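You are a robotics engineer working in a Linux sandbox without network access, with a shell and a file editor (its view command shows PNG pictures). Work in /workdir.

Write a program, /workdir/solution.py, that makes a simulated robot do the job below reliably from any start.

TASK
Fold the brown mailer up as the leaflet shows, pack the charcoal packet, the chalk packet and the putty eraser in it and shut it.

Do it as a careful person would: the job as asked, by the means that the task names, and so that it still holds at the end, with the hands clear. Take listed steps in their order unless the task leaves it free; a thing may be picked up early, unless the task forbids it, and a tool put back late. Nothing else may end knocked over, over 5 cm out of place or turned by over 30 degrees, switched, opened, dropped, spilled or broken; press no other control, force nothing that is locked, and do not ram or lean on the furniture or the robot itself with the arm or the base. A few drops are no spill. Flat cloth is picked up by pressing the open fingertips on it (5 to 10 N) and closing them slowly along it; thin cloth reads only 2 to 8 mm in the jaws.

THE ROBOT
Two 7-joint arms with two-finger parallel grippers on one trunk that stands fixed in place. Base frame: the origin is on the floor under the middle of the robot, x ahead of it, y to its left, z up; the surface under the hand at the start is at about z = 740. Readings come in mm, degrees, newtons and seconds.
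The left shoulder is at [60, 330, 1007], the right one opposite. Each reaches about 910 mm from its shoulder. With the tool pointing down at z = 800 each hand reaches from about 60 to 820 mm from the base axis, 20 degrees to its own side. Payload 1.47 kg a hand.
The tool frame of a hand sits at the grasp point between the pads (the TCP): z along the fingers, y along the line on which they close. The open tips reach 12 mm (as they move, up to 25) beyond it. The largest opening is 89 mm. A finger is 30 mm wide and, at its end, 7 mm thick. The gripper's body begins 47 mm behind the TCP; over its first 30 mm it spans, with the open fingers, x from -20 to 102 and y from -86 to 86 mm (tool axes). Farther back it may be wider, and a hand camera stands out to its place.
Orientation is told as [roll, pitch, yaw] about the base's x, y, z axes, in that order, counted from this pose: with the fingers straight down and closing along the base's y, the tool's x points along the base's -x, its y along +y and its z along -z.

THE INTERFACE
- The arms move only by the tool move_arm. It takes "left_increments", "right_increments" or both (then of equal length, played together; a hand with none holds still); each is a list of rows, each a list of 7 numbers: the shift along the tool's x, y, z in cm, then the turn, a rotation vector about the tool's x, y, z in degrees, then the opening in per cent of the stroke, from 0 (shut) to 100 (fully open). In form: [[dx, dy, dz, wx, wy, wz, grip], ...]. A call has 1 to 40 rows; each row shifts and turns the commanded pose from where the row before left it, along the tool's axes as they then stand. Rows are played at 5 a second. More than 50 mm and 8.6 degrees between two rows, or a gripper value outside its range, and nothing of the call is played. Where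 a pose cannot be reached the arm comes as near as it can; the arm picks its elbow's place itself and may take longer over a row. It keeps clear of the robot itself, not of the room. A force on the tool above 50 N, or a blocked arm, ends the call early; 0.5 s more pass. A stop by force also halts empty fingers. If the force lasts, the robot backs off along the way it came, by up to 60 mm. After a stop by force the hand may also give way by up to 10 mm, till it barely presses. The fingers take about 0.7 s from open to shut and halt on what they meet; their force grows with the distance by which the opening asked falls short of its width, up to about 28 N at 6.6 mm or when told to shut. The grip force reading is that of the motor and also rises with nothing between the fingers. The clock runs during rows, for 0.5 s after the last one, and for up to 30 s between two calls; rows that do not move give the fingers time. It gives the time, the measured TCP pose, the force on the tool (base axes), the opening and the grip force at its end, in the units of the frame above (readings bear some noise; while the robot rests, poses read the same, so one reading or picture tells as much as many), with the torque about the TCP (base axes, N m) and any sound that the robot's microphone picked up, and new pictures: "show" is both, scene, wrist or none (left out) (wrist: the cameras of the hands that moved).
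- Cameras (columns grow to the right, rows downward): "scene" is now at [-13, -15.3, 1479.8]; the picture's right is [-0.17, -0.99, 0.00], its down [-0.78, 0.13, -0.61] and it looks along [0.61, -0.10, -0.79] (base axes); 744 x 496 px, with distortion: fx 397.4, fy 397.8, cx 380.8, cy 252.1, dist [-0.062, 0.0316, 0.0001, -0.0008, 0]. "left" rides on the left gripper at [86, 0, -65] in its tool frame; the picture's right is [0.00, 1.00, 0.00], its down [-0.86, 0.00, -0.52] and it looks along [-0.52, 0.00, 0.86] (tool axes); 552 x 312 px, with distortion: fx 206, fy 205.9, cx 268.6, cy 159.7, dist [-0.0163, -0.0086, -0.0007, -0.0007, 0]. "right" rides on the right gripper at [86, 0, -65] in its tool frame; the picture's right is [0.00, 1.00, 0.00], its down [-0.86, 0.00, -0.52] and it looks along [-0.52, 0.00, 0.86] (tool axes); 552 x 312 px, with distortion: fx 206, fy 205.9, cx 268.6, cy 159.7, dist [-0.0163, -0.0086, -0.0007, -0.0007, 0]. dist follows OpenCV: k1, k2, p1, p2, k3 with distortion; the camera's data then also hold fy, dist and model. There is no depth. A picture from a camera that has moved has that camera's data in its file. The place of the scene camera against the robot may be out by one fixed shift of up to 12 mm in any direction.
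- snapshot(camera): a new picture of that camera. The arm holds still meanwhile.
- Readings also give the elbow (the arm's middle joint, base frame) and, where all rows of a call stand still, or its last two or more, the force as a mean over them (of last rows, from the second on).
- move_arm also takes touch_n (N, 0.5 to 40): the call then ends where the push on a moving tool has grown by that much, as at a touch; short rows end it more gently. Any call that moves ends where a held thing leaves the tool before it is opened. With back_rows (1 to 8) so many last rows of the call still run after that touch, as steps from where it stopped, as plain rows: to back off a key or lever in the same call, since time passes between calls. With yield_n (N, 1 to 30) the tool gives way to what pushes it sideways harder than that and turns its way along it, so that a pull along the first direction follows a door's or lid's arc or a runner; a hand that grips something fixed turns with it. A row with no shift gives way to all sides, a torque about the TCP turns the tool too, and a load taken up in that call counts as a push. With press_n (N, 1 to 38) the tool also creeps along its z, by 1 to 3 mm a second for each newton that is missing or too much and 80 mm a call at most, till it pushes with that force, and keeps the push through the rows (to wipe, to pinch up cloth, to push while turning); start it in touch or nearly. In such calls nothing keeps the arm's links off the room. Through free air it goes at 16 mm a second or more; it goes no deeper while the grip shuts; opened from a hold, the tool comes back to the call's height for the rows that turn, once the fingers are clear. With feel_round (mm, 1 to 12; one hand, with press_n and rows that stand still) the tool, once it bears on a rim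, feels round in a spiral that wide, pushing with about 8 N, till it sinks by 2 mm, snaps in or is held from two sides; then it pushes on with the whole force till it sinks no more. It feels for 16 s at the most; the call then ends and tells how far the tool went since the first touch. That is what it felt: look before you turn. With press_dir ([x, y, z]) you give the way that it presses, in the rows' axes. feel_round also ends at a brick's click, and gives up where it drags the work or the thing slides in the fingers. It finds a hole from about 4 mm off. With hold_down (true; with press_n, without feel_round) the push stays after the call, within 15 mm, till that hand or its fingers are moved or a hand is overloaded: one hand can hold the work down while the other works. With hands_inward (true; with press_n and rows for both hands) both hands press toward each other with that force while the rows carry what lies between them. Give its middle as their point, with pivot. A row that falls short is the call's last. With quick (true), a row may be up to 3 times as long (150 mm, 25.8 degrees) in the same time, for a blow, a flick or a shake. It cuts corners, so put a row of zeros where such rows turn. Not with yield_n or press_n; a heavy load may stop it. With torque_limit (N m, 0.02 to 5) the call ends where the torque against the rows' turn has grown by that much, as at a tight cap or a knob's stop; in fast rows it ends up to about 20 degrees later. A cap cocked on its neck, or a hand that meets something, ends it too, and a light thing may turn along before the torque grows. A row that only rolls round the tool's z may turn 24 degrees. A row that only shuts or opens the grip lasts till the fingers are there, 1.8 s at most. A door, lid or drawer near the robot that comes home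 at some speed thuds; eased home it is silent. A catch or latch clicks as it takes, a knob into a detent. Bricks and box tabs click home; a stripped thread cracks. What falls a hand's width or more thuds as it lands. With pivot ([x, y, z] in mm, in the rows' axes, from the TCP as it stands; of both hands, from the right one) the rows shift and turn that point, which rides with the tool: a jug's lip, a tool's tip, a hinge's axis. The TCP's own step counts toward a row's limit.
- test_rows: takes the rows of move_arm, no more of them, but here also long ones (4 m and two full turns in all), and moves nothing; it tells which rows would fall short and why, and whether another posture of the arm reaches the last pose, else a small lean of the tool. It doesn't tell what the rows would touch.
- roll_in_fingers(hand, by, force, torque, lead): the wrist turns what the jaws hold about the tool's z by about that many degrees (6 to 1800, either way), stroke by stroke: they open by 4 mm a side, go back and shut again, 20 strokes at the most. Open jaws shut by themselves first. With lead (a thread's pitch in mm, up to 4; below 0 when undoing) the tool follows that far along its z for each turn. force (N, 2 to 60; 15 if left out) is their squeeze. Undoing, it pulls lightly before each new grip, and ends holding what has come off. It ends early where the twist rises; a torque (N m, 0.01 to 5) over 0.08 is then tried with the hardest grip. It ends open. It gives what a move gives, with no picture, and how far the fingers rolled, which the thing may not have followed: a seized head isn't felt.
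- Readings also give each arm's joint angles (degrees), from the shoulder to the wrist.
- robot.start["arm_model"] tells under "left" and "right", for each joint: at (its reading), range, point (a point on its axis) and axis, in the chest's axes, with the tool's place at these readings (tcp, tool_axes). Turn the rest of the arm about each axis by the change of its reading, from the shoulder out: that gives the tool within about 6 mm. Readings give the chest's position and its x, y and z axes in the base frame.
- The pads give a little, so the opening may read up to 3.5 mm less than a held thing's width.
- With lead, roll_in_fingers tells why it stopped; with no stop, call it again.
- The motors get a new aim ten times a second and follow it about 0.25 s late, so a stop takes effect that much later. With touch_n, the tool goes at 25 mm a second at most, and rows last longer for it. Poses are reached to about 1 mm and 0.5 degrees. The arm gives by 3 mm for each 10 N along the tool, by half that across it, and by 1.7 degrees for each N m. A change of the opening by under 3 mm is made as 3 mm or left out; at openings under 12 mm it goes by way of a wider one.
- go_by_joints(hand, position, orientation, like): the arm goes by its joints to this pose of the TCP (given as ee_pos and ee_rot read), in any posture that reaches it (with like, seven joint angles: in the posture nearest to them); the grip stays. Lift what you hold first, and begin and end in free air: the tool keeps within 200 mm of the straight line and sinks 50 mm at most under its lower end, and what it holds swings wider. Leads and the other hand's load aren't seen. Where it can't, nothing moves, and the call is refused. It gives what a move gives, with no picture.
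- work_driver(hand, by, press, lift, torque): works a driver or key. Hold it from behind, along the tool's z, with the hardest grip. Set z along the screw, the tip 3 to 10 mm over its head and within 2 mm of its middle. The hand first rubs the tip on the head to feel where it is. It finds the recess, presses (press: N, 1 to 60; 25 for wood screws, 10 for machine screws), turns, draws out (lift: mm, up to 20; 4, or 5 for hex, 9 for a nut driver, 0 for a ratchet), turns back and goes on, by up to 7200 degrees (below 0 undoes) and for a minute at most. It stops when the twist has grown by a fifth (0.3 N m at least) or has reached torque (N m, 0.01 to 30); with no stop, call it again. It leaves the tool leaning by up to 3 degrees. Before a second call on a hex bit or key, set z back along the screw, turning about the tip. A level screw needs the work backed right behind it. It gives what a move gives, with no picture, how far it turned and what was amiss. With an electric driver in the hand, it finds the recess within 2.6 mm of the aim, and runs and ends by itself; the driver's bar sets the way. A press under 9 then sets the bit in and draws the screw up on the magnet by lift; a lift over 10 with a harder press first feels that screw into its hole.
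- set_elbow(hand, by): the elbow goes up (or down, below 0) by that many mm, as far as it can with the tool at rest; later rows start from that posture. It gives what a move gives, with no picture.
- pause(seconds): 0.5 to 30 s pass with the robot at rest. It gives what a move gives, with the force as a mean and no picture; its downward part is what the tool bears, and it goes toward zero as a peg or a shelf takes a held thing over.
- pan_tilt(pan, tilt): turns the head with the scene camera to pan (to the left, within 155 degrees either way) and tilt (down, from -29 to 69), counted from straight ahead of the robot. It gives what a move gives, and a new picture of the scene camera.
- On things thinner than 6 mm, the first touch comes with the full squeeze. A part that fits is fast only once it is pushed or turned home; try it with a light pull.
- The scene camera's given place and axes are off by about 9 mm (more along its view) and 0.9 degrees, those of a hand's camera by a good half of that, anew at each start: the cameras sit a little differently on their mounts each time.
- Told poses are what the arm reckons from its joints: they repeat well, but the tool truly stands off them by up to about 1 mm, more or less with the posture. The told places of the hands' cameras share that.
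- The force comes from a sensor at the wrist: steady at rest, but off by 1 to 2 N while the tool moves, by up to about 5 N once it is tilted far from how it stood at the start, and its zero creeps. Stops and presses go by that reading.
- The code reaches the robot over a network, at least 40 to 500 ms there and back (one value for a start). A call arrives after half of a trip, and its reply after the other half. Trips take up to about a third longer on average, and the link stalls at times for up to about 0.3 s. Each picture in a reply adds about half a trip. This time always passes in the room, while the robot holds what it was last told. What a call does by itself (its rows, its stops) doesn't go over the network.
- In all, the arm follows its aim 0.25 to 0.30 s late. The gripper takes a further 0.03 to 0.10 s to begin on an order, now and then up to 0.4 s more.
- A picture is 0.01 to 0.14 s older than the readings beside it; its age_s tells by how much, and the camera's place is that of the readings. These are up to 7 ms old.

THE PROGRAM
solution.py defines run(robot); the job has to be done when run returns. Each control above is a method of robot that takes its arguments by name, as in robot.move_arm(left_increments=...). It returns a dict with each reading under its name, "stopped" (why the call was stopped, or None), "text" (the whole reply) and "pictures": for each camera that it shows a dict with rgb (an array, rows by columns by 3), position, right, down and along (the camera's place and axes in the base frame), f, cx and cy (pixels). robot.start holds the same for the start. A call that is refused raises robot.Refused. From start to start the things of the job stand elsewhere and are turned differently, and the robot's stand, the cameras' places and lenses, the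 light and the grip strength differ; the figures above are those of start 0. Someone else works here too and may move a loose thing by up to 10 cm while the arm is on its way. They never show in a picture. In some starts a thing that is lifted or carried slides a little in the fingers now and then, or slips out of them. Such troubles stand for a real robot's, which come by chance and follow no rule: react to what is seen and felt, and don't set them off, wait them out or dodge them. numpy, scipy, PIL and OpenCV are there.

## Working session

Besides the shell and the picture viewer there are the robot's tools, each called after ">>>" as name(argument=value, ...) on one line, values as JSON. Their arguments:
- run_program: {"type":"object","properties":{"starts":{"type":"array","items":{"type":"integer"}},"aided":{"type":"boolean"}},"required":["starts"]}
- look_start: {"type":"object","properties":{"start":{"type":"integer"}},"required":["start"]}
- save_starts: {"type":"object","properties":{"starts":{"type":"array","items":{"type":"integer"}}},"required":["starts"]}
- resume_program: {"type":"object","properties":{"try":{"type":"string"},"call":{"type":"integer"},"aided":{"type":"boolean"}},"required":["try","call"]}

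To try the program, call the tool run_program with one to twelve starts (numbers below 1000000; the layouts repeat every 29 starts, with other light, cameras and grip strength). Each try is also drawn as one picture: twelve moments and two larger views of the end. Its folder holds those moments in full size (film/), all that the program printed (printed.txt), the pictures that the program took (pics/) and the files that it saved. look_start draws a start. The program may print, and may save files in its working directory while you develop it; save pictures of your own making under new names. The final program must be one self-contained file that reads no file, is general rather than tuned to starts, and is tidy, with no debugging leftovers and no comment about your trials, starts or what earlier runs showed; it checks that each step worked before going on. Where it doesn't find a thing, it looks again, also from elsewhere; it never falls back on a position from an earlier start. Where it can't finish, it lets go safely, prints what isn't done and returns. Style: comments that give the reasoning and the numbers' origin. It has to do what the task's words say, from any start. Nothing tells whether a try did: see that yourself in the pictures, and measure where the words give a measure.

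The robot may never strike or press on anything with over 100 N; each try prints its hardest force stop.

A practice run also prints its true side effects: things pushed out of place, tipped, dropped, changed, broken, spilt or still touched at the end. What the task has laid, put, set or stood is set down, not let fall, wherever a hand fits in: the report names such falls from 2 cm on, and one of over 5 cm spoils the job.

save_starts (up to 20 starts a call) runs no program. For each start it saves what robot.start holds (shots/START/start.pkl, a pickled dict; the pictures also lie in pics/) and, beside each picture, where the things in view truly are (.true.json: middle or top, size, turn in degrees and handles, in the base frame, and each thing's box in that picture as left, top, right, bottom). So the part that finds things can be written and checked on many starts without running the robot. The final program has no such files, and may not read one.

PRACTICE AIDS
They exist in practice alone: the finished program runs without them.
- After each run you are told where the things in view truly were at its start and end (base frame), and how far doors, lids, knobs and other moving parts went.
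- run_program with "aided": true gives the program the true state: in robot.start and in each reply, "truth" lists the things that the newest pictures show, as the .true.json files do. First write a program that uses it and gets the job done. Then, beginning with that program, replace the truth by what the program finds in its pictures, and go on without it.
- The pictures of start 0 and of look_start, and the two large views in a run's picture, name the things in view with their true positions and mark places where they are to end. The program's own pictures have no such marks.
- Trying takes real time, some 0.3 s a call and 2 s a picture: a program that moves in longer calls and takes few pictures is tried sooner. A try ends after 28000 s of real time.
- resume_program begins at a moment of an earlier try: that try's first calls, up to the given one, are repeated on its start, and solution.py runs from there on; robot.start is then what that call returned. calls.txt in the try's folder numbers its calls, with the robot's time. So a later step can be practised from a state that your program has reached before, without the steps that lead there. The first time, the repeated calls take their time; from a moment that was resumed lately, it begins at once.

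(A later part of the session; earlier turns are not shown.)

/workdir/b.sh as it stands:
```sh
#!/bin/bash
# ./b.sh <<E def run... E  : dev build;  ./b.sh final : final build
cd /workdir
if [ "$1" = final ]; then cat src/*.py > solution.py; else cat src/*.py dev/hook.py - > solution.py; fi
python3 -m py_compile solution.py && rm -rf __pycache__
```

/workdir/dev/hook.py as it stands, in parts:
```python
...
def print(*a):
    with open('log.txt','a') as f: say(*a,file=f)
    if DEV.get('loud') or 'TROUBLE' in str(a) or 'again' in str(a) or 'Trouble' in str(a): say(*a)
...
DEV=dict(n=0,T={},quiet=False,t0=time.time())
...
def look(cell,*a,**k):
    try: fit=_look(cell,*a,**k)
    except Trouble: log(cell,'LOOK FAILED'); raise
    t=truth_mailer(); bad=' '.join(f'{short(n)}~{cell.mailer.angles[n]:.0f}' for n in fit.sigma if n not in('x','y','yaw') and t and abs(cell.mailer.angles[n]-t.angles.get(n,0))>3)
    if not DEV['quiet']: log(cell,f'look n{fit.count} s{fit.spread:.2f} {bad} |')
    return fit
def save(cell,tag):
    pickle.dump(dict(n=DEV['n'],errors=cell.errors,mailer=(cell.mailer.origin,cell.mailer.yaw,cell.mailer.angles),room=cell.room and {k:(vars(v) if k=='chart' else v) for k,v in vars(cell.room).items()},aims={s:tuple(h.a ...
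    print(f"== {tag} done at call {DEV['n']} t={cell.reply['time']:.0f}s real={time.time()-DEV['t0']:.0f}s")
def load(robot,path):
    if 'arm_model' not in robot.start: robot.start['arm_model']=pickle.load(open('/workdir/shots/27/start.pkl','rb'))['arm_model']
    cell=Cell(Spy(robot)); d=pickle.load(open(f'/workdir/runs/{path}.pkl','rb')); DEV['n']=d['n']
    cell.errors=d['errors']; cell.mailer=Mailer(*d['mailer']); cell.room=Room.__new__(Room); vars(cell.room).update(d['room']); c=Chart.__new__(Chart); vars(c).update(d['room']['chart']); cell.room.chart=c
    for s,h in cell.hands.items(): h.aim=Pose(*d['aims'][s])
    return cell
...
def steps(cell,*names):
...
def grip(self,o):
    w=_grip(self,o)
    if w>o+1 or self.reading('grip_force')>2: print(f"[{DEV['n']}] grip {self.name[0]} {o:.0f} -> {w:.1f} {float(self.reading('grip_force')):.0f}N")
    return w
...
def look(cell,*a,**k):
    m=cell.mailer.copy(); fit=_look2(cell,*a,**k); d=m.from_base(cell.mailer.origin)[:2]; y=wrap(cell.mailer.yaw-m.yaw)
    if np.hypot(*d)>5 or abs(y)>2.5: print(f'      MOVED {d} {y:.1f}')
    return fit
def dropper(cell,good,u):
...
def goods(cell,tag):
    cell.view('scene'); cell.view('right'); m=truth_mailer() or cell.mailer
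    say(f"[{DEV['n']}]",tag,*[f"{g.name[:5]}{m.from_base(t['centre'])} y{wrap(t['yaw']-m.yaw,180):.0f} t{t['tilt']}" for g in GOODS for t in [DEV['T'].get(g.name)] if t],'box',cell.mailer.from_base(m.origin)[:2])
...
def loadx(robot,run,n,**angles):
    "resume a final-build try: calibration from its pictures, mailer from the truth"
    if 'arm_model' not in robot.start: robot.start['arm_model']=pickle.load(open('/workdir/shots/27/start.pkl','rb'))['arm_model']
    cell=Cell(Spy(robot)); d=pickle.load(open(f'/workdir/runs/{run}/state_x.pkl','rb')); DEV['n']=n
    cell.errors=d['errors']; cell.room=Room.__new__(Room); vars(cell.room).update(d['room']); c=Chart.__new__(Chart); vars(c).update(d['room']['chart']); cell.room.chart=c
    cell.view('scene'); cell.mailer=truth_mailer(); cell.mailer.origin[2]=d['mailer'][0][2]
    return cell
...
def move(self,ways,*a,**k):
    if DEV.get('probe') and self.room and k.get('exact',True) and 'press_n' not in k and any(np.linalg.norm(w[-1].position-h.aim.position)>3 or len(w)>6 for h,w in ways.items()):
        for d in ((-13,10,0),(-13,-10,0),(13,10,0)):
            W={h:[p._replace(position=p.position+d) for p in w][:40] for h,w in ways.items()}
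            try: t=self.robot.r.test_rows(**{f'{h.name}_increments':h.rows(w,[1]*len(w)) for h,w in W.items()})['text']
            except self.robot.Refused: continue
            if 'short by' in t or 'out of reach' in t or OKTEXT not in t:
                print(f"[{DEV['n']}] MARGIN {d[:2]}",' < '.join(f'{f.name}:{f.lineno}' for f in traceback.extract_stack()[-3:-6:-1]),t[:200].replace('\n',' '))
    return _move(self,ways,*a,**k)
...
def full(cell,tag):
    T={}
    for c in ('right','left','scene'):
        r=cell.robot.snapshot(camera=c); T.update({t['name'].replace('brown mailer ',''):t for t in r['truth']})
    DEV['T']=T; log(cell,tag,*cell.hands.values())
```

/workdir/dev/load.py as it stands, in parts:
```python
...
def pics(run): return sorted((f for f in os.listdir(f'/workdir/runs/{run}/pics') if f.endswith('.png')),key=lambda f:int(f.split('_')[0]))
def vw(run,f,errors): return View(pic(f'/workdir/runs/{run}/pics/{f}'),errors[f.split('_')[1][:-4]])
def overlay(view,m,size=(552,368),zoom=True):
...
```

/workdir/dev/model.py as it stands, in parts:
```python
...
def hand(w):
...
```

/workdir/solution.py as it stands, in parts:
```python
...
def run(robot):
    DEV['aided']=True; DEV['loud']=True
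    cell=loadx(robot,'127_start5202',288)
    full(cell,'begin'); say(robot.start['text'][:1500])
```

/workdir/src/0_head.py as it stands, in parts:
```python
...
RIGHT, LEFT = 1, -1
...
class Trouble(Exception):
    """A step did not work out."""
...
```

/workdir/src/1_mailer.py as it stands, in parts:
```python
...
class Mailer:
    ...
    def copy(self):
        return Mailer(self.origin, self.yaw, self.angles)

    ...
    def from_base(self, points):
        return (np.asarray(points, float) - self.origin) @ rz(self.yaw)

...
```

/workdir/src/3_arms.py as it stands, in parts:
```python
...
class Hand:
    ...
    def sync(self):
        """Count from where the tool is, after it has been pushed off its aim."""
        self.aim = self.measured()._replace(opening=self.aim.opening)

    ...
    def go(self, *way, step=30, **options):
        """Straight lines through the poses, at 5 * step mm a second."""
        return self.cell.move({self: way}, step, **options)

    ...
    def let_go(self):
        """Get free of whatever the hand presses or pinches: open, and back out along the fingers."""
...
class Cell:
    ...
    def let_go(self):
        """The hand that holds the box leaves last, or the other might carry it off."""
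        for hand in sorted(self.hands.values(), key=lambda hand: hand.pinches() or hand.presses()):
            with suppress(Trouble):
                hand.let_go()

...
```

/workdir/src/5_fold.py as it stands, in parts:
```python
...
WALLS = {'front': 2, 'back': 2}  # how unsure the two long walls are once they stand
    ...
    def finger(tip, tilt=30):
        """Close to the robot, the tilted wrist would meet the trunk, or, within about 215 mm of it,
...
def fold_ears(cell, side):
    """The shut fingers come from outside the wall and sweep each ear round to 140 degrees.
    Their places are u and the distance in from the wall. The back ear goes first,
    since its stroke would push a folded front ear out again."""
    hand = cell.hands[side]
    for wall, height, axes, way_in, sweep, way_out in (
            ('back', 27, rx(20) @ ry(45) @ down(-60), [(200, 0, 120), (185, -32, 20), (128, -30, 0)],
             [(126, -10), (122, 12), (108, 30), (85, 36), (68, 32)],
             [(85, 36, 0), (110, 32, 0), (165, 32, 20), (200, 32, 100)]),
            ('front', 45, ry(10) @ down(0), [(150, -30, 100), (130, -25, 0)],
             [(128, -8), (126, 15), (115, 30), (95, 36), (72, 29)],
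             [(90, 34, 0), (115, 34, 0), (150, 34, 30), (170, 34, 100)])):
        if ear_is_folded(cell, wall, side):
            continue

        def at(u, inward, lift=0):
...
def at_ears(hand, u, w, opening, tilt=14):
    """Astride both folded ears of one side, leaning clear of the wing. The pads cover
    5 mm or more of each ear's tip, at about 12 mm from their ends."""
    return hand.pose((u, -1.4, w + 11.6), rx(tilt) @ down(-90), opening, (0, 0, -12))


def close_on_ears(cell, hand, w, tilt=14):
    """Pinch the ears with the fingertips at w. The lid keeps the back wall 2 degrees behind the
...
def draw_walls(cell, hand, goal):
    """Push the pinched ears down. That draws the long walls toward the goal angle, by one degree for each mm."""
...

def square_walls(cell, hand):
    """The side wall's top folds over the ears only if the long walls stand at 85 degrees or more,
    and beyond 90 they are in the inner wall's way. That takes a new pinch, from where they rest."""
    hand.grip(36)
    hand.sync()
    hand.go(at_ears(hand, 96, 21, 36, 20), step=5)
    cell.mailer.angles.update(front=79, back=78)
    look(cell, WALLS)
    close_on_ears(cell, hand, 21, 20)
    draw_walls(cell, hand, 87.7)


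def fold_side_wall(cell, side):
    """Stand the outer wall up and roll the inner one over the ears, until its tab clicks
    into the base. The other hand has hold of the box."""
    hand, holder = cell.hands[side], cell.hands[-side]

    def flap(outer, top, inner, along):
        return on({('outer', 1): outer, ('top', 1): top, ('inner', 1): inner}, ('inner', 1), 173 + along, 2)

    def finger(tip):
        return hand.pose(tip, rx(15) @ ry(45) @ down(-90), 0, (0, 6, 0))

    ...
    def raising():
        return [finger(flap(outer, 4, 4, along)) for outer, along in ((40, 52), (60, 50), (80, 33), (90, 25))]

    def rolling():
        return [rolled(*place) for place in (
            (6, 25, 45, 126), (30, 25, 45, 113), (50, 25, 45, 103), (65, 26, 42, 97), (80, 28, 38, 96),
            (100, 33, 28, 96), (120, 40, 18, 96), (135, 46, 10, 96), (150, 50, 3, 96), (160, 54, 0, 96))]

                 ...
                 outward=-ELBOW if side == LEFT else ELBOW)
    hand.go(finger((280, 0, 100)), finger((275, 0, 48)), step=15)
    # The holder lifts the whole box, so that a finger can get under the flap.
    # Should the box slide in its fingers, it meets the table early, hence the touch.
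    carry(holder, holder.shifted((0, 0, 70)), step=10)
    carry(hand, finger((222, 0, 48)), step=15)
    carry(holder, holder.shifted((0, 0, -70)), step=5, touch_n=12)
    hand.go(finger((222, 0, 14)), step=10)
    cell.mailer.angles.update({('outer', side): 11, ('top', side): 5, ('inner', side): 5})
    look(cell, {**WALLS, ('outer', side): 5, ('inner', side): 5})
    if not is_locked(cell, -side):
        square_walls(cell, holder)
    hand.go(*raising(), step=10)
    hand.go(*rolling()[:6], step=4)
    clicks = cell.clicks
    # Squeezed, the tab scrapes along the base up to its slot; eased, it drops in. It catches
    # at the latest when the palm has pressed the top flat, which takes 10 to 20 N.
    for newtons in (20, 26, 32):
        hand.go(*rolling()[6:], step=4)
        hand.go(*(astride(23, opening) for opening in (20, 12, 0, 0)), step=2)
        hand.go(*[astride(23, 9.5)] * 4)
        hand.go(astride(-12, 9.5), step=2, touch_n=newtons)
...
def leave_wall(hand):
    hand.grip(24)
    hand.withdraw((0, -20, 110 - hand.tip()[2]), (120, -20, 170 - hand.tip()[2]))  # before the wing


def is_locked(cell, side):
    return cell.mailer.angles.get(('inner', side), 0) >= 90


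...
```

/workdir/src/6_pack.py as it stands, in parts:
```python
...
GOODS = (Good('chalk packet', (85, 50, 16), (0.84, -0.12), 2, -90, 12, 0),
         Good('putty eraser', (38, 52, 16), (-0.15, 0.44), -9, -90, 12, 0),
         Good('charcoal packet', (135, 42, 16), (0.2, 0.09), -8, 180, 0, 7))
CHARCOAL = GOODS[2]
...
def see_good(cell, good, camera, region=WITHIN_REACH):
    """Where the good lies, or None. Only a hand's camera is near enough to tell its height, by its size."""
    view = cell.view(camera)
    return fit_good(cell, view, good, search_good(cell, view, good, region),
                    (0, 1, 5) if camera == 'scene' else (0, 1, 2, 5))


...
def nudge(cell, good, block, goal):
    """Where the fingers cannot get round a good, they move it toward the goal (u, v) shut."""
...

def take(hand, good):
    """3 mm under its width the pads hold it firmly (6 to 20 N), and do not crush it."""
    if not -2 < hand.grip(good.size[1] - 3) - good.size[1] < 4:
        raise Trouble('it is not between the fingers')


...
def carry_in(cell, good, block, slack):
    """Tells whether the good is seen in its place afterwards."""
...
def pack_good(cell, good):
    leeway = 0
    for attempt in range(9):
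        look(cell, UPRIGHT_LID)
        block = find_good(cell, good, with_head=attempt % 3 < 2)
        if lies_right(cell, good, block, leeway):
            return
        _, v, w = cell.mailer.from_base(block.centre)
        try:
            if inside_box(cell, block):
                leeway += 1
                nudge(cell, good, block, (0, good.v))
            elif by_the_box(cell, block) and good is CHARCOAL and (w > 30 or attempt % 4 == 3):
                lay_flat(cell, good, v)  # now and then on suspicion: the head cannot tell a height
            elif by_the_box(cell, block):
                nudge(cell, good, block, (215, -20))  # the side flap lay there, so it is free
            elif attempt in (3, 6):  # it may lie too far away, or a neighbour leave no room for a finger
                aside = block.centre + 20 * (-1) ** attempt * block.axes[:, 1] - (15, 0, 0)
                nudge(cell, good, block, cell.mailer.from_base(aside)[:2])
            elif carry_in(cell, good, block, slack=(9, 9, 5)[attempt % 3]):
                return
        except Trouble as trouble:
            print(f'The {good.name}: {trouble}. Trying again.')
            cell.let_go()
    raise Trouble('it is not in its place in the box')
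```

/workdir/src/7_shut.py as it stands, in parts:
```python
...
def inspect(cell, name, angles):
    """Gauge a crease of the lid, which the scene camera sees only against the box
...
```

View /tmp/a.png

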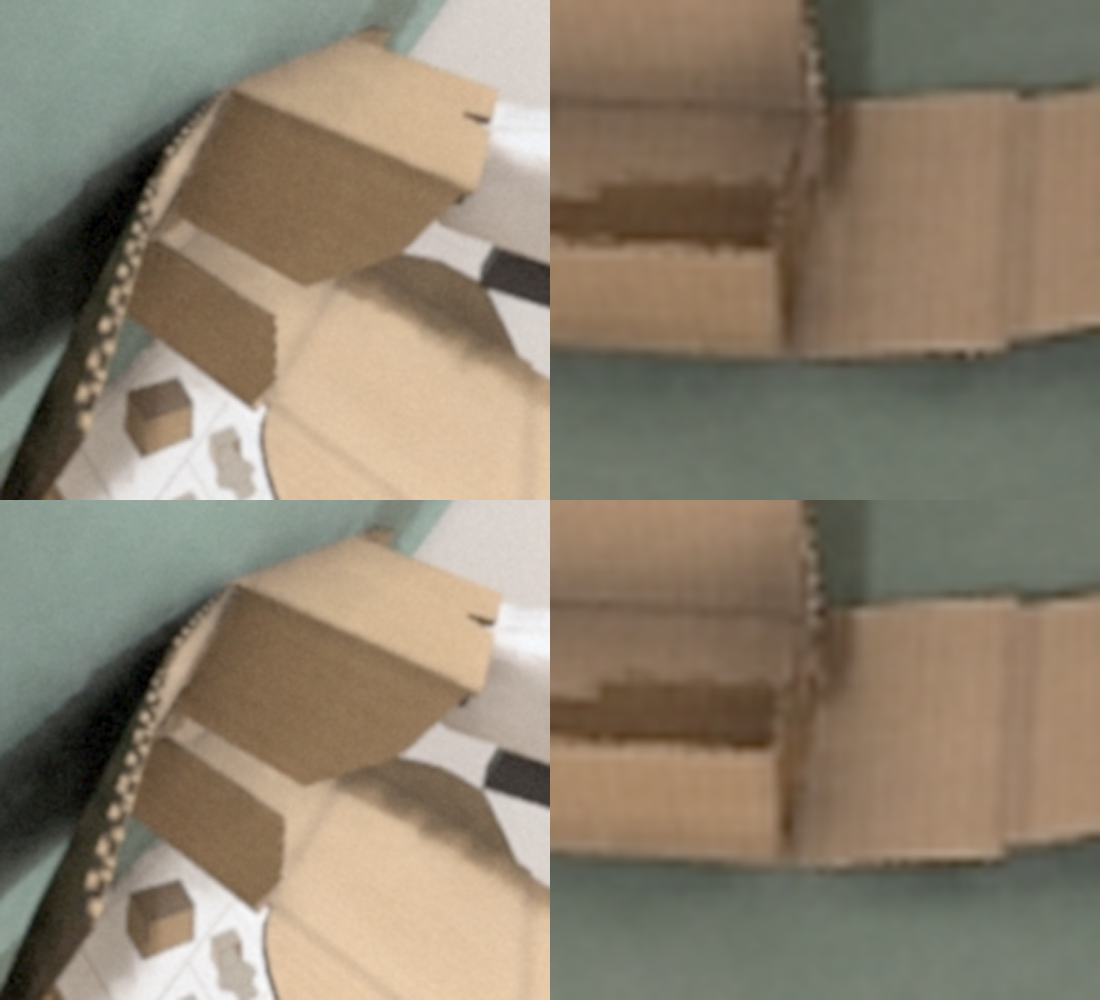

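```bash
cd /workdir; ./b.sh <<'E'
import inspect
def patched(name,a,b):
    s=inspect.getsource(globals()[name]); assert a in s,a; exec(s.replace(a,b),globals())
def run(robot):
    DEV['aided']=True; DEV['loud']=True; DEV['quiet']=True
    cell=loadx(robot,'127_start5202',231)
    cell.mailer.angles.update({'front':86,'back':83,('front ear',-1):90,('back ear',-1):90})
    h=cell.hands[LEFT]; h.aim=h.aim._replace(opening=0)
    src=open('/workdir/src/5_fold.py').read()
    src=src.replace('(85, 36), (68, 32)]','(85, 36), (72.5, 34.3)]')
    src=src.replace("    hand.go(*raising(), step=10)\n","    full(cell,'before')\n    for p in raising():\n        hand.go(p, step=10); full(cell,'raise')\n    return\n")
    exec(src,globals())
    fold_ears(cell,RIGHT); full(cell,'ears'); save(cell,'weak')
    fold_side_wall(cell,RIGHT)
E
```

```text
(no output)
```

>>> resume_program(try="127_start5202", call=231, aided=true)

```text
start 5202: the program ran to its end; ended at 521 s after 79 calls; force stops 0; side effects: mailer left front ear is still touched; mailer left back ear is still touched; mailer right inner is still touched; picture: runs/131_start5202/film.png
truly, at the start (base frame, mm): brown mailer middle [302.0, 156.0, 741.0], turned -81.0 degrees; charcoal packet middle [409.0, -200.0, 757.0], turned 105.0 degrees; brown mailer inside top [306.0, 156.0, 743.0], turned -81.0 degrees; chalk packet middle [494.0, -184.0, 757.0], turned 101.0 degrees; putty eraser middle [574.0, -168.0, 757.0], turned 98.0 degrees; brown mailer lid middle [474.0, 184.0, 741.0], turned to -0.0 degrees (shut 90.0, open 0.0); brown mailer tuck flap middle [555.0, 197.0, 741.0], turned to -0.0 degrees (shut 90.0, open 0.0); brown mailer left lid wing middle [455.0, 291.0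, 741.0], turned to 0.0 degrees (shut 90.0, open 0.0); brown mailer back wall middle [389.0, 170.0, 741.0], turned to -0.0 degrees (shut 90.0, open 0.0); brown mailer right lid wing middle [490.0, 76.0, 741.0], turned to 0.0 degrees (shut 90.0, open 0.0); brown mailer left back ear middle [369.0, 281.0, 741.0], turned to 0.0 degrees (shut 90.0, open 0.0); goods board middle [490.0, -184.0, 750.0], turned 101.0 degrees; brown mailer right back ear middle [405.0, 58.0, 741.0], turned to 0.0 degrees (shut 90.0, open 0.0); mailer leaflet middle [767.0, 168.0, 873.0], turned -89.0 degrees; brown mailer left outer wall middle [281.0, 284.0, 741.0], turned to -0.0 degrees (shut 90.0, open 0.0); brown mailer left wall top middle [274.0, 323.0, 741.0], turned to 0.0 degrees (shut 90.0, open 0.0)
truly, at the end (base frame, mm): brown mailer middle [424.0, 175.0, 741.0], turned -90.0 degrees; charcoal packet middle [409.0, -207.0, 757.0], turned 104.0 degrees; brown mailer inside top [428.0, 175.0, 743.0], turned -90.0 degrees; chalk packet middle [494.0, -184.0, 757.0], turned 101.0 degrees; brown mailer right inner wall middle [424.0, 87.0, 856.0], turned to 4.4 degrees (shut 90.0, open 0.0); brown mailer left front ear middle [394.0, 265.0, 777.0], turned to 90.1 degrees (shut 90.0, open 0.0); brown mailer left back ear middle [454.0, 265.0, 778.0], turned to 90.2 degrees (shut 90.0, open 0.0); brown mailer right wall top middle [424.0, 79.0, 818.0], turned to 11.5 degrees (shut 90.0, open 0.0); brown mailer left outer wall middle [423.0, 305.0, 742.0], turned to 0.6 degrees (shut 90.0, open 0.0); brown mailer right lid wing middle [481.0, 67.0, 863.0], turned to 0.1 degrees (shut 90.0, open 0.0); brown mailer right outer wall middle [424.0, 80.0, 778.0], turned to 86.7 degrees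 (shut 90.0, open 0.0); brown mailer left wall top middle [423.0, 345.0, 742.0], turned to -0.0 degrees (shut 90.0, open 0.0); brown mailer right front ear middle [395.0, 85.0, 777.0], turned to 89.1 degrees (shut 90.0, open 0.0); brown mailer front wall middle [371.0, 175.0, 778.0], turned to 88.6 degrees (shut 90.0, open 0.0); brown mailer back wall middle [477.0, 176.0, 778.0], turned to 87.2 degrees (shut 90.0, open 0.0); brown mailer left lid wing middle [480.0, 285.0, 863.0], turned to 0.1 degrees (shut 90.0, open 0.0)
truly, parts that move: brown mailer lid turns from 90 (shut) to 0 (open) degrees: -0 at the start, -0.5 to 6.5 on the way, 0.5 at the end; brown mailer tuck flap turns from 90 (shut) to 0 (open) degrees: -0 at the start, -0 to 0.2 on the way, 0.1 at the end; brown mailer left lid wing turns from 90 (shut) to 0 (open) degrees: 0 at the start, 0 to 0.1 on the way, 0.1 at the end; brown mailer back wall turns from 90 (shut) to 0 (open) degrees: -0 at the start, -0 to 87.2 on the way, 87.2 at the end; brown mailer right lid wing turns from 90 (shut) to 0 (open) degrees: 0 at the start, 0 to 0.1 on the way, 0.1 at the end; brown mailer left back ear turns from 90 (shut) to 0 (open) degrees: 0 at the start, -0.1 to 137.7 on the way, 90.2 at the end; brown mailer right back ear turns from 90 (shut) to 0 (open) degrees: 0 at the start, -1.4 to 129.2 on the way, 89 at the end; brown mailer left outer wall turns from 90 (shut) to 0 (open) degrees: -0 at the start, -0 to 3.1 on the way, 0.6 at the end
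[246] gauge Rbe=82 40:-111/1/0 0:-223/-571/2 | B81 F86 Rbe76 Lbe90 Lfe90 d[-3.6  1.7] -0.0
[260] gauge Rfe=82 40:0/0/2 0:0/-82/2 | B83 F88 Rbe76 Rfe86 Lbe90 Lfe91 d[-2.7  0.4] 0.4
[263] ears r[260.8 -35.6 320.8]F[ 0.2 -0.3  0.4] l[91.8  2.6  9.9]F[-0.1 -1.3  3.4] B83 F88 Rbe76 Rfe86 Lbe90 Lfe91 d[-2.7  0.4] 0.4
== weak done at call 263 t=477s real=548s
[281] grip l 0 -> 3.2 25N
[294] before r[221.2  -2.7   9.6]F[0.4 1.1 0. ] l[93.1  4.1 11. ]F[ 1.4 -1.2  5.5] B87 F88 Ro12 Rt5 Ri4 Lbe91 Lfe91 d[-4.1  1.4] -0.1
[298] raise r[192.1   3.   86.4]F[ 0.5  1.4 -0.8] l[92.9  4.5 11. ]F[ 1.5 -0.6  6.1] B87 F88 Ro28 Rt21 Ri14 Lbe90 Lfe90 d[-3.5  2.2] 0.3
[302] raise r[154.8   3.  112.7]F[0.8 1.2 0.2] l[92.9  4.5 10.9]F[ 0.4 -0.5  4.4] B87 F89 Ro53 Rt16 Ri9 Lbe90 Lfe90 d[-3.5  1.8] 0.3
[306] raise r[112.2   3.1 109.4]F[0.9 1.2 0.6] l[93.   4.5 10.8]F[0.6 0.1 4.4] B87 F89 Ro75 Rt13 Ri6 Rbe88 Rfe88 Lbe90 Lfe90 d[-3.5  1.6] 0.1
[310] raise r[ 92.7   2.5 102.3]F[0.4 1.8 1. ] l[93.   4.5 10.8]F[0.9 0.4 4.3] B87 F89 Ro87 Rt12 Ri4 Rbe89 Rfe89 Lbe90 Lfe90 d[-3.5  1.6] 0.1
```

```bash
cd /workdir && python3 - <<'E'
p='src/5_fold.py'; s=open(p).read()
a=s.index('def square_walls'); b=s.index('def fold_side_wall')
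s=s[:a]+'''def pinch_anew(cell, hand):
    """To draw the long walls fully upright takes a second pinch, from where they now rest."""
    hand.grip(36)
    hand.sync()
    hand.go(at_ears(hand, 96, 21, 36, 20), step=5)
    cell.mailer.angles.update(front=79, back=78)
    look(cell, WALLS)
    close_on_ears(cell, hand, 21, 20)


'''+s[b:]
old=s[s.index("    cell.mailer.angles.update({('outer', side): 11,"):s.index("    hand.go(*rolling()[:6], step=4)")]
new='''    rests_at = max(cell.mailer.angles.get(('outer', side), 0), 11)
    cell.mailer.angles.update({('outer', side): rests_at, ('top', side): 5, ('inner', side): 5})
    look(cell, {**WALLS, ('outer', side): 5, ('inner', side): 5})
    if not is_locked(cell, -side):
        pinch_anew(cell, holder)
    # An ear that rests short of square overhangs the crease. It would jam a flat flap
    # as it comes down with its wall, but slides off a steep one. So the flap rises first.
    hand.go(*raising()[:2], step=10)
    cell.mailer.angles.update({('outer', side): 58, ('top', side): 7, ('inner', side): 7})
    try:
        # The top folds over the ears only if the long walls stand at 85 degrees
        # or more, and beyond 90 they are in the inner wall's way.
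        if not is_locked(cell, -side):
            draw_walls(cell, holder, 87.7)
    finally:
        cell.mailer.angles['outer', side] = 33  # where it springs back to, should the hands let go
    hand.go(*raising()[2:], step=10)
'''
s=s.replace(old,new)
s=s.replace('(85, 36), (68, 32)]','(85, 36), (66.5, 31)]')
open(p,'w').write(s)
E
./b.sh <<'E'
def run(robot):
    DEV['aided']=True; DEV['loud']=True
    cell=load(robot,'131_start5202/state_weak')
    _d=draw_walls
    def d(cell,hand,goal):
        full(cell,'before draw'); _d(cell,hand,goal); full(cell,'drawn')
    globals()['draw_walls']=d
    full(cell,'begin')
    fold_side_wall(cell,RIGHT); full(cell,'locked')
    for hand in cell.hands.values(): leave_wall(hand)
    full(cell,'end')
E
```

```text
(no output)
```

>>> resume_program(try="131_start5202", call=263, aided=true)

```text
start 5202: the program ran to its end; ended at 547 s after 57 calls; force stops 0; side effects: none; picture: runs/132_start5202/film.png
truly, at the start (base frame, mm): brown mailer middle [302.0, 156.0, 741.0], turned -81.0 degrees; charcoal packet middle [409.0, -200.0, 757.0], turned 105.0 degrees; brown mailer inside top [306.0, 156.0, 743.0], turned -81.0 degrees; chalk packet middle [494.0, -184.0, 757.0], turned 101.0 degrees; putty eraser middle [574.0, -168.0, 757.0], turned 98.0 degrees; brown mailer lid middle [474.0, 184.0, 741.0], turned to -0.0 degrees (shut 90.0, open 0.0); brown mailer tuck flap middle [555.0, 197.0, 741.0], turned to -0.0 degrees (shut 90.0, open 0.0); brown mailer left lid wing middle [455.0, 291.0, 741.0], turned to 0.0 degrees (shut 90.0, open 0.0); brown mailer back wall middle [389.0, 170.0, 741.0], turned to -0.0 degrees (shut 90.0, open 0.0); brown mailer right lid wing middle [490.0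, 76.0, 741.0], turned to 0.0 degrees (shut 90.0, open 0.0); brown mailer left back ear middle [369.0, 281.0, 741.0], turned to 0.0 degrees (shut 90.0, open 0.0); goods board middle [490.0, -184.0, 750.0], turned 101.0 degrees; brown mailer right back ear middle [405.0, 58.0, 741.0], turned to 0.0 degrees (shut 90.0, open 0.0); mailer leaflet middle [767.0, 168.0, 873.0], turned -89.0 degrees; brown mailer left outer wall middle [281.0, 284.0, 741.0], turned to -0.0 degrees (shut 90.0, open 0.0); brown mailer left wall top middle [274.0, 323.0, 741.0], turned to 0.0 degrees (shut 90.0, open 0.0)
truly, at the end (base frame, mm): brown mailer middle [423.0, 176.0, 741.0], turned -90.0 degrees; charcoal packet middle [407.0, -201.0, 757.0], turned 107.0 degrees; brown mailer inside top [427.0, 176.0, 743.0], turned -90.0 degrees; chalk packet middle [494.0, -184.0, 757.0], turned 101.0 degrees; putty eraser middle [574.0, -168.0, 757.0], turned 98.0 degrees; brown mailer left lid wing middle [478.0, 284.0, 863.0], turned to 0.1 degrees (shut 90.0, open 0.0); brown mailer right lid wing middle [478.0, 67.0, 863.0], turned to 0.1 degrees (shut 90.0, open 0.0); brown mailer tuck flap middle [480.0, 175.0, 947.0], turned to 0.1 degrees (shut 90.0, open 0.0); brown mailer right wall top middle [423.0, 85.0, 814.0], turned to 90.8 degrees (shut 90.0, open 0.0); brown mailer left inner wall middle [423.0, 384.0, 743.0], turned to 0.0 degrees (shut 90.0, open 0.0); brown mailer left front ear middle [394.0, 268.0, 777.0], turned to 83.0 degrees (shut 90.0, open 0.0); brown mailer right outer wall middle [423.0, 82.0, 778.0], turned to 89.6 degrees (shut 90.0, open 0.0); brown mailer lid middle [478.0, 175.0, 864.0], turned to 0.5 degrees (shut 90.0, open 0.0); brown mailer right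 inner wall middle [423.0, 89.0, 779.0], turned to 88.6 degrees (shut 90.0, open 0.0); brown mailer left wall top middle [423.0, 345.0, 742.0], turned to 0.1 degrees (shut 90.0, open 0.0); brown mailer left back ear middle [453.0, 269.0, 777.0], turned to 80.0 degrees (shut 90.0, open 0.0)
truly, parts that move: brown mailer lid turns from 90 (shut) to 0 (open) degrees: -0 at the start, -0 to 0.6 on the way, 0.5 at the end; brown mailer tuck flap turns from 90 (shut) to 0 (open) degrees: -0 at the start, -0 to 0.1 on the way, 0.1 at the end; brown mailer left lid wing turns from 90 (shut) to 0 (open) degrees: 0 at the start, 0 to 0.1 on the way, 0.1 at the end; brown mailer back wall turns from 90 (shut) to 0 (open) degrees: -0 at the start, -0 to 88.1 on the way, 88.1 at the end; brown mailer right lid wing turns from 90 (shut) to 0 (open) degrees: 0 at the start, 0 to 0.1 on the way, 0.1 at the end; brown mailer left back ear turns from 90 (shut) to 0 (open) degrees: 0 at the start, 0 to 91 on the way, 80 at the end; brown mailer right back ear turns from 90 (shut) to 0 (open) degrees: 0 at the start, -1.4 to 129.2 on the way, 89.4 at the end; brown mailer left outer wall turns from 90 (shut) to 0 (open) degrees: -0 at the start, -0 to 1.2 on the way, 0.5 at the end
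[266] begin r[260.5 -35.7 320.3]F[0.1 0.1 0. ] l[92.2  2.7  9.8]F[-0.4  0.7  3. ] B83 F88 Rbe76 Rfe86 Lbe90 Lfe91 d[-3.   0.4] 0.4
[276] look n269 s0.32 F~85 Ro~14 | B83 F88 Ro10 Rt5 Ri5 Lbe90 Lfe90 d[-3.6  0.6] 0.2
[281] look n227 s0.46  | B77 F80 Ro9 Rt4 Ri4 Lbe80 Lfe83 d[-3.1  0.1] -0.2
[284] grip l 0 -> 3.2 25N
[288] look n260 s0.48  | B76 F78 Ro11 Rt5 Ri4 Lbe91 Lfe91 d[-3.7 -1.3] 0.1
[292] before draw r[156.6   4.  113.6]F[ 0.9  1.2 -0.1] l[92.6  1.5 22.6]F[0.9 0.7 3.5] B76 F78 Ro56 Rt8 Ri7 Lbe91 Lfe90 d[-3.1 -0.7] 0.4
[298] look n245 s0.31  | B87 F89 Ro58 Rt7 Ri6 Lbe90 Lfe90 d[-1.4  0.5] -0.2
[301] drawn r[158.5   3.8 113.6]F[0.9 1.  0.2] l[91.3  3.3 11.3]F[-0.6  1.6  4. ] B88 F89 Ro58 Rt7 Ri6 Lbe90 Lfe90 d[-1.4  0.5] -0.2
   >307 move heard: click
[311] locked r[82.9  1.3 23.2]F[0.7 0.3 0.6] l[90.6  3.1 11.2]F[ 0.3  0.1 -0.4] B88 F90 Ro90 Rt91 Ri88 Rbe89 Rfe90 Lbe90 Lfe90 d[-1.  -0.3] -0.6
[320] end r[260.  -42.2 320.1]F[0.4 0.3 0.3] l[260.2 -37.1 319.7]F[-0.   0.1 -0.5] Ro90 Rt91 Ri89 Lbe80 Lfe83 d[-1.1 -0.1] -0.4
```

```bash
cd /workdir && ./b.sh <<'E'
def run(robot):
    DEV['aided']=True; DEV['loud']=True
    cell=load(robot,'131_start5202/state_weak')
    _d=draw_walls
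    def d(cell,hand,goal):
        globals()['draw_walls']=_d; raise Trouble('provoked')
    globals()['draw_walls']=d
    try: fold_side_wall(cell,RIGHT)
    except Trouble: cell.let_go()
    full(cell,'let go')
    steps(cell,'right','left'); full(cell,'end')
E
python3 - <<'E'
exec(open('dev/load.py').read())
run='127_start5172'
L=[]
for f in pics(run):
    if 'right' in f and int(f[:3])>330:
        p=json.load(open(f'runs/{run}/pics/'+f.replace('.png','.json')))
        if p['position'][2]<895 and p['position'][1]<-200 and p['along'][2]<-.6: L.append(f)
print(L)
ims=[cv2.putText(cv2.imread(f'runs/{run}/pics/{f}')[20:290,90:450].copy(),f[:3],(5,20),0,.6,(0,255,255),2) for f in L[:8]]
while len(ims)<8: ims.append(ims[0]*0)
cv2.imwrite('/tmp/a.png',np.vstack([np.hstack(ims[:4]),np.hstack(ims[4:])]))
E
```

```text
['361_right.png', '376_right.png', '404_right.png', '437_right.png', '464_right.png', '496_right.png', '523_right.png', '554_right.png', '605_right.png']
```

View /tmp/a.png

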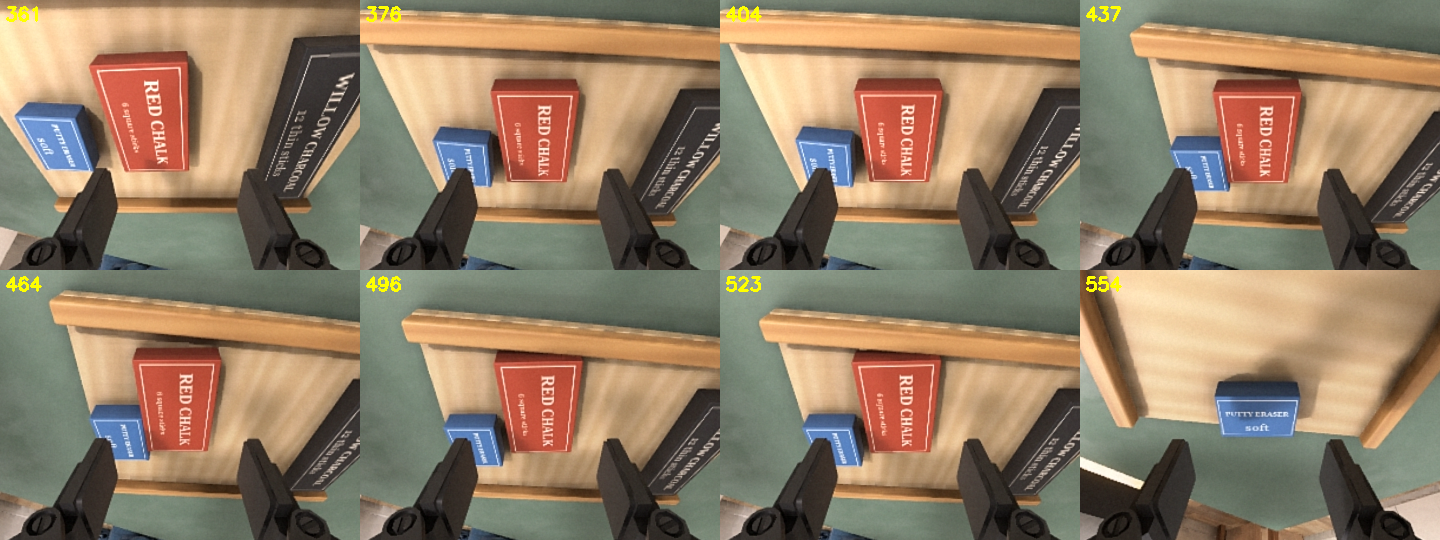

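>>> resume_program(try="131_start5202", call=263, aided=true)

```text
start 5202: the program ran to its end; ended at 686 s after 143 calls; force stops 0; side effects: none; picture: runs/133_start5202/film.png
truly, at the start (base frame, mm): brown mailer middle [302.0, 156.0, 741.0], turned -81.0 degrees; charcoal packet middle [409.0, -200.0, 757.0], turned 105.0 degrees; brown mailer inside top [306.0, 156.0, 743.0], turned -81.0 degrees; chalk packet middle [494.0, -184.0, 757.0], turned 101.0 degrees; putty eraser middle [574.0, -168.0, 757.0], turned 98.0 degrees; brown mailer lid middle [474.0, 184.0, 741.0], turned to -0.0 degrees (shut 90.0, open 0.0); brown mailer tuck flap middle [555.0, 197.0, 741.0], turned to -0.0 degrees (shut 90.0, open 0.0); brown mailer left lid wing middle [455.0, 291.0, 741.0], turned to 0.0 degrees (shut 90.0, open 0.0); brown mailer back wall middle [389.0, 170.0, 741.0], turned to -0.0 degrees (shut 90.0, open 0.0); brown mailer right lid wing middle [490.0, 76.0, 741.0], turned to 0.0 degrees (shut 90.0, open 0.0); brown mailer left back ear middle [369.0, 281.0, 741.0], turned to 0.0 degrees (shut 90.0, open 0.0); goods board middle [490.0, -184.0, 750.0], turned 101.0 degrees; brown mailer right back ear middle [405.0, 58.0, 741.0], turned to 0.0 degrees (shut 90.0, open 0.0); mailer leaflet middle [767.0, 168.0, 873.0], turned -89.0 degrees; brown mailer left outer wall middle [281.0, 284.0, 741.0], turned to -0.0 degrees (shut 90.0, open 0.0); brown mailer left wall top middle [274.0, 323.0, 741.0], turned to 0.0 degrees (shut 90.0, open 0.0)
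truly, at the end (base frame, mm): brown mailer middle [425.0, 168.0, 741.0], turned -92.0 degrees; charcoal packet middle [406.0, -198.0, 757.0], turned 105.0 degrees; brown mailer inside top [429.0, 168.0, 743.0], turned -92.0 degrees; chalk packet middle [493.0, -184.0, 757.0], turned 101.0 degrees; putty eraser middle [574.0, -168.0, 757.0], turned 98.0 degrees; brown mailer left lid wing middle [482.0, 275.0, 863.0], turned to 0.1 degrees (shut 90.0, open 0.0); brown mailer right lid wing middle [474.0, 57.0, 863.0], turned to 0.1 degrees (shut 90.0, open 0.0); brown mailer tuck flap middle [478.0, 166.0, 947.0], turned to 0.1 degrees (shut 90.0, open 0.0); brown mailer left wall top middle [428.0, 258.0, 814.0], turned to 93.6 degrees (shut 90.0, open 0.0); brown mailer right wall top middle [422.0, 78.0, 815.0], turned to 88.5 degrees (shut 90.0, open 0.0); brown mailer left outer wall middle [429.0, 261.0, 778.0], turned to 89.6 degrees (shut 90.0, open 0.0); brown mailer left inner wall middle [428.0, 254.0, 778.0], turned to 85.8 degrees (shut 90.0, open 0.0); brown mailer right outer wall middle [422.0, 74.0, 778.0], turned to 89.6 degrees (shut 90.0, open 0.0); brown mailer lid middle [478.0, 166.0, 864.0], turned to 0.5 degrees (shut 90.0, open 0.0); brown mailer right inner wall middle [422.0, 81.0, 779.0], turned to 90.9 degrees (shut 90.0, open 0.0); goods board middle [489.0, -184.0, 750.0], turned 101.0 degrees
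truly, parts that move: brown mailer lid turns from 90 (shut) to 0 (open) degrees: -0 at the start, -0 to 0.6 on the way, 0.5 at the end; brown mailer tuck flap turns from 90 (shut) to 0 (open) degrees: -0 at the start, -0 to 0.1 on the way, 0.1 at the end; brown mailer left lid wing turns from 90 (shut) to 0 (open) degrees: 0 at the start, 0 to 0.1 on the way, 0.1 at the end; brown mailer back wall turns from 90 (shut) to 0 (open) degrees: -0 at the start, -0 to 89.2 on the way, 89.2 at the end; brown mailer right lid wing turns from 90 (shut) to 0 (open) degrees: 0 at the start, 0 to 0.1 on the way, 0.1 at the end; brown mailer left back ear turns from 90 (shut) to 0 (open) degrees: 0 at the start, 0 to 90.9 on the way, 89.5 at the end; brown mailer right back ear turns from 90 (shut) to 0 (open) degrees: 0 at the start, 0 to 89.8 on the way, 89.5 at the end; brown mailer left outer wall turns from 90 (shut) to 0 (open) degrees: -0 at the start, -0 to 90.3 on the way, 89.6 at the end
[273] look n259 s0.36 F~85 Ro~15 Ri~3 | B83 F88 Ro11 Rt6 Ri6 Lbe90 Lfe90 d[-2.9  0.7] 0.1
[278] look n186 s0.47  | B77 F80 Ro8 Rt4 Ri4 Lo3 Lbe80 Lfe83 d[-1.9 -0.8] -0.4
[281] grip l 0 -> 3.2 25N
[285] look n249 s0.57  | B76 F79 Ro12 Rt6 Ri5 Lbe91 Lfe91 d[-5.2 -2.8] 0.4
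      MOVED [4.8 1.8] -0.2
[294] let go r[260.1 -39.6 320.9]F[0.3 1.7 0.4] l[258.8 -39.9 320.7]F[-0.1  0.1 -0.4] Rfe86 Lbe80 Lfe83 d[-4.2 -2.2] 0.1
[301] look n338 s0.45  | B75 F79 Lbe80 Lfe83 d[-0.9  0.6] 0.2
[305] grip l 0 -> 3.2 25N
[309] look n323 s0.36  | B75 F78 Rbe76 Rfe86 Lbe88 Lfe88 d[-4.   1.6] 0.6
[316] look n269 s0.29 F~84 | B83 F88 Rbe76 Rfe86 Lbe90 Lfe90 d[-4.1  2.3] 0.3
[326] look n250 s0.32 F~85 Ri~-3 | B83 F88 Ro24 Lbe90 Lfe90 d[-3.8  0.9] 0.3
[331] look n241 s0.34  | B77 F80 Ro24 Lbe80 Lfe83 d[-4.1  0.8] 0.1
[334] grip l 0 -> 3.2 25N
[338] look n226 s0.38  | B76 F78 Ro23 Lbe90 Lfe90 d[-4.4 -0.7] 0.3
[345] look n238 s0.32  | B87 F89 Ro59 Rt6 Ri5 Lbe90 Lfe90 d[-1.1  1. ] -0.0
[355] look n255 s0.34  | B88 F90 Ro59 Rt6 Ri5 Lbe90 Lfe90 d[-1.1  1. ] -0.0
   >361 move heard: click
== right done at call 368 t=610s real=279s
[374] look n507 s0.43  | B88 F90 Ro90 Rt89 Ri90 Rfe90 Lfe83 d[-1.1  0.8] 0.2
[376] grip r 0 -> 9.7 28N
[377] grip l 0 -> 0.0 22N
[387] look n196 s0.49  | B88 F90 Ro90 Rt90 Ri91 Rbe90 Lo10 Lt6 Li5 d[-1.7 -0.1] -0.8
   >394 move heard: click
== left done at call 403 t=686s real=388s
ALL DONE
[406] end r[259.7 -43.9 320.7]F[0.  0.5 0. ] l[259.9 -37.  319. ]F[-0.   0.2 -0.6] Ro90 Rt88 Ri91 Lo90 Lt94 Li86 Lbe90 Lfe90 d[5.5 3.5] -2.7
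```

```bash
cd /workdir && python3 - <<'E'
p='src/5_fold.py'; s=open(p).read()
s=s.replace("['outer', side] = 33","['outer', side] = 24"); open(p,'w').write(s)
p='src/6_pack.py'; s=open(p).read()
old=s[s.index("            elif attempt in (3, 6):"):s.index("            elif carry_in(")]
s=s.replace(old,'''            elif attempt in (3, 6):
                goal = freer_place(cell, good, block, (-1) ** attempt)
                nudge(cell, good, block, cell.mailer.from_base(goal)[:2])
''')
s=s.replace('''def take(hand, good):''','''def freer_place(cell, good, block, side):
    """Away from a neighbour that leaves no room for a finger. With none so near, a rail
    may be in the way or the arm too short: then to this side, and nearer to the robot."""
    seen = [see_good(cell, other, 'scene') for other in GOODS[GOODS.index(good) + 1:]]
    offsets = sorted((other.centre - block.centre for other in seen if other), key=np.linalg.norm)
    across = block.axes[:, 1]
    if offsets and np.linalg.norm(offsets[0]) < 78:
        return block.centre - 20 * np.sign(offsets[0] @ across) * across
    return block.centre + 20 * side * across - (15, 0, 0)


def take(hand, good):''')
open(p,'w').write(s)
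E
./b.sh <<'E'
def run(robot):
    DEV['aided']=True; DEV['quiet']=True
    cell=load(robot,'133_start5202/state_left')
    b=see_good(cell,GOODS[0],'scene'); e=see_good(cell,GOODS[1],'scene'); d=e.centre-b.centre
    nudge(cell,GOODS[0],b,cell.mailer.from_base(b.centre+d/np.linalg.norm(d)*36)[:2])
    steps(cell,'chalk'); goods(cell,'end')
    steps(cell,'eraser')
    dropper(cell,CHARCOAL,106)
    steps(cell,'charcoal'); goods(cell,'end')
E
```

```text
(no output)
```

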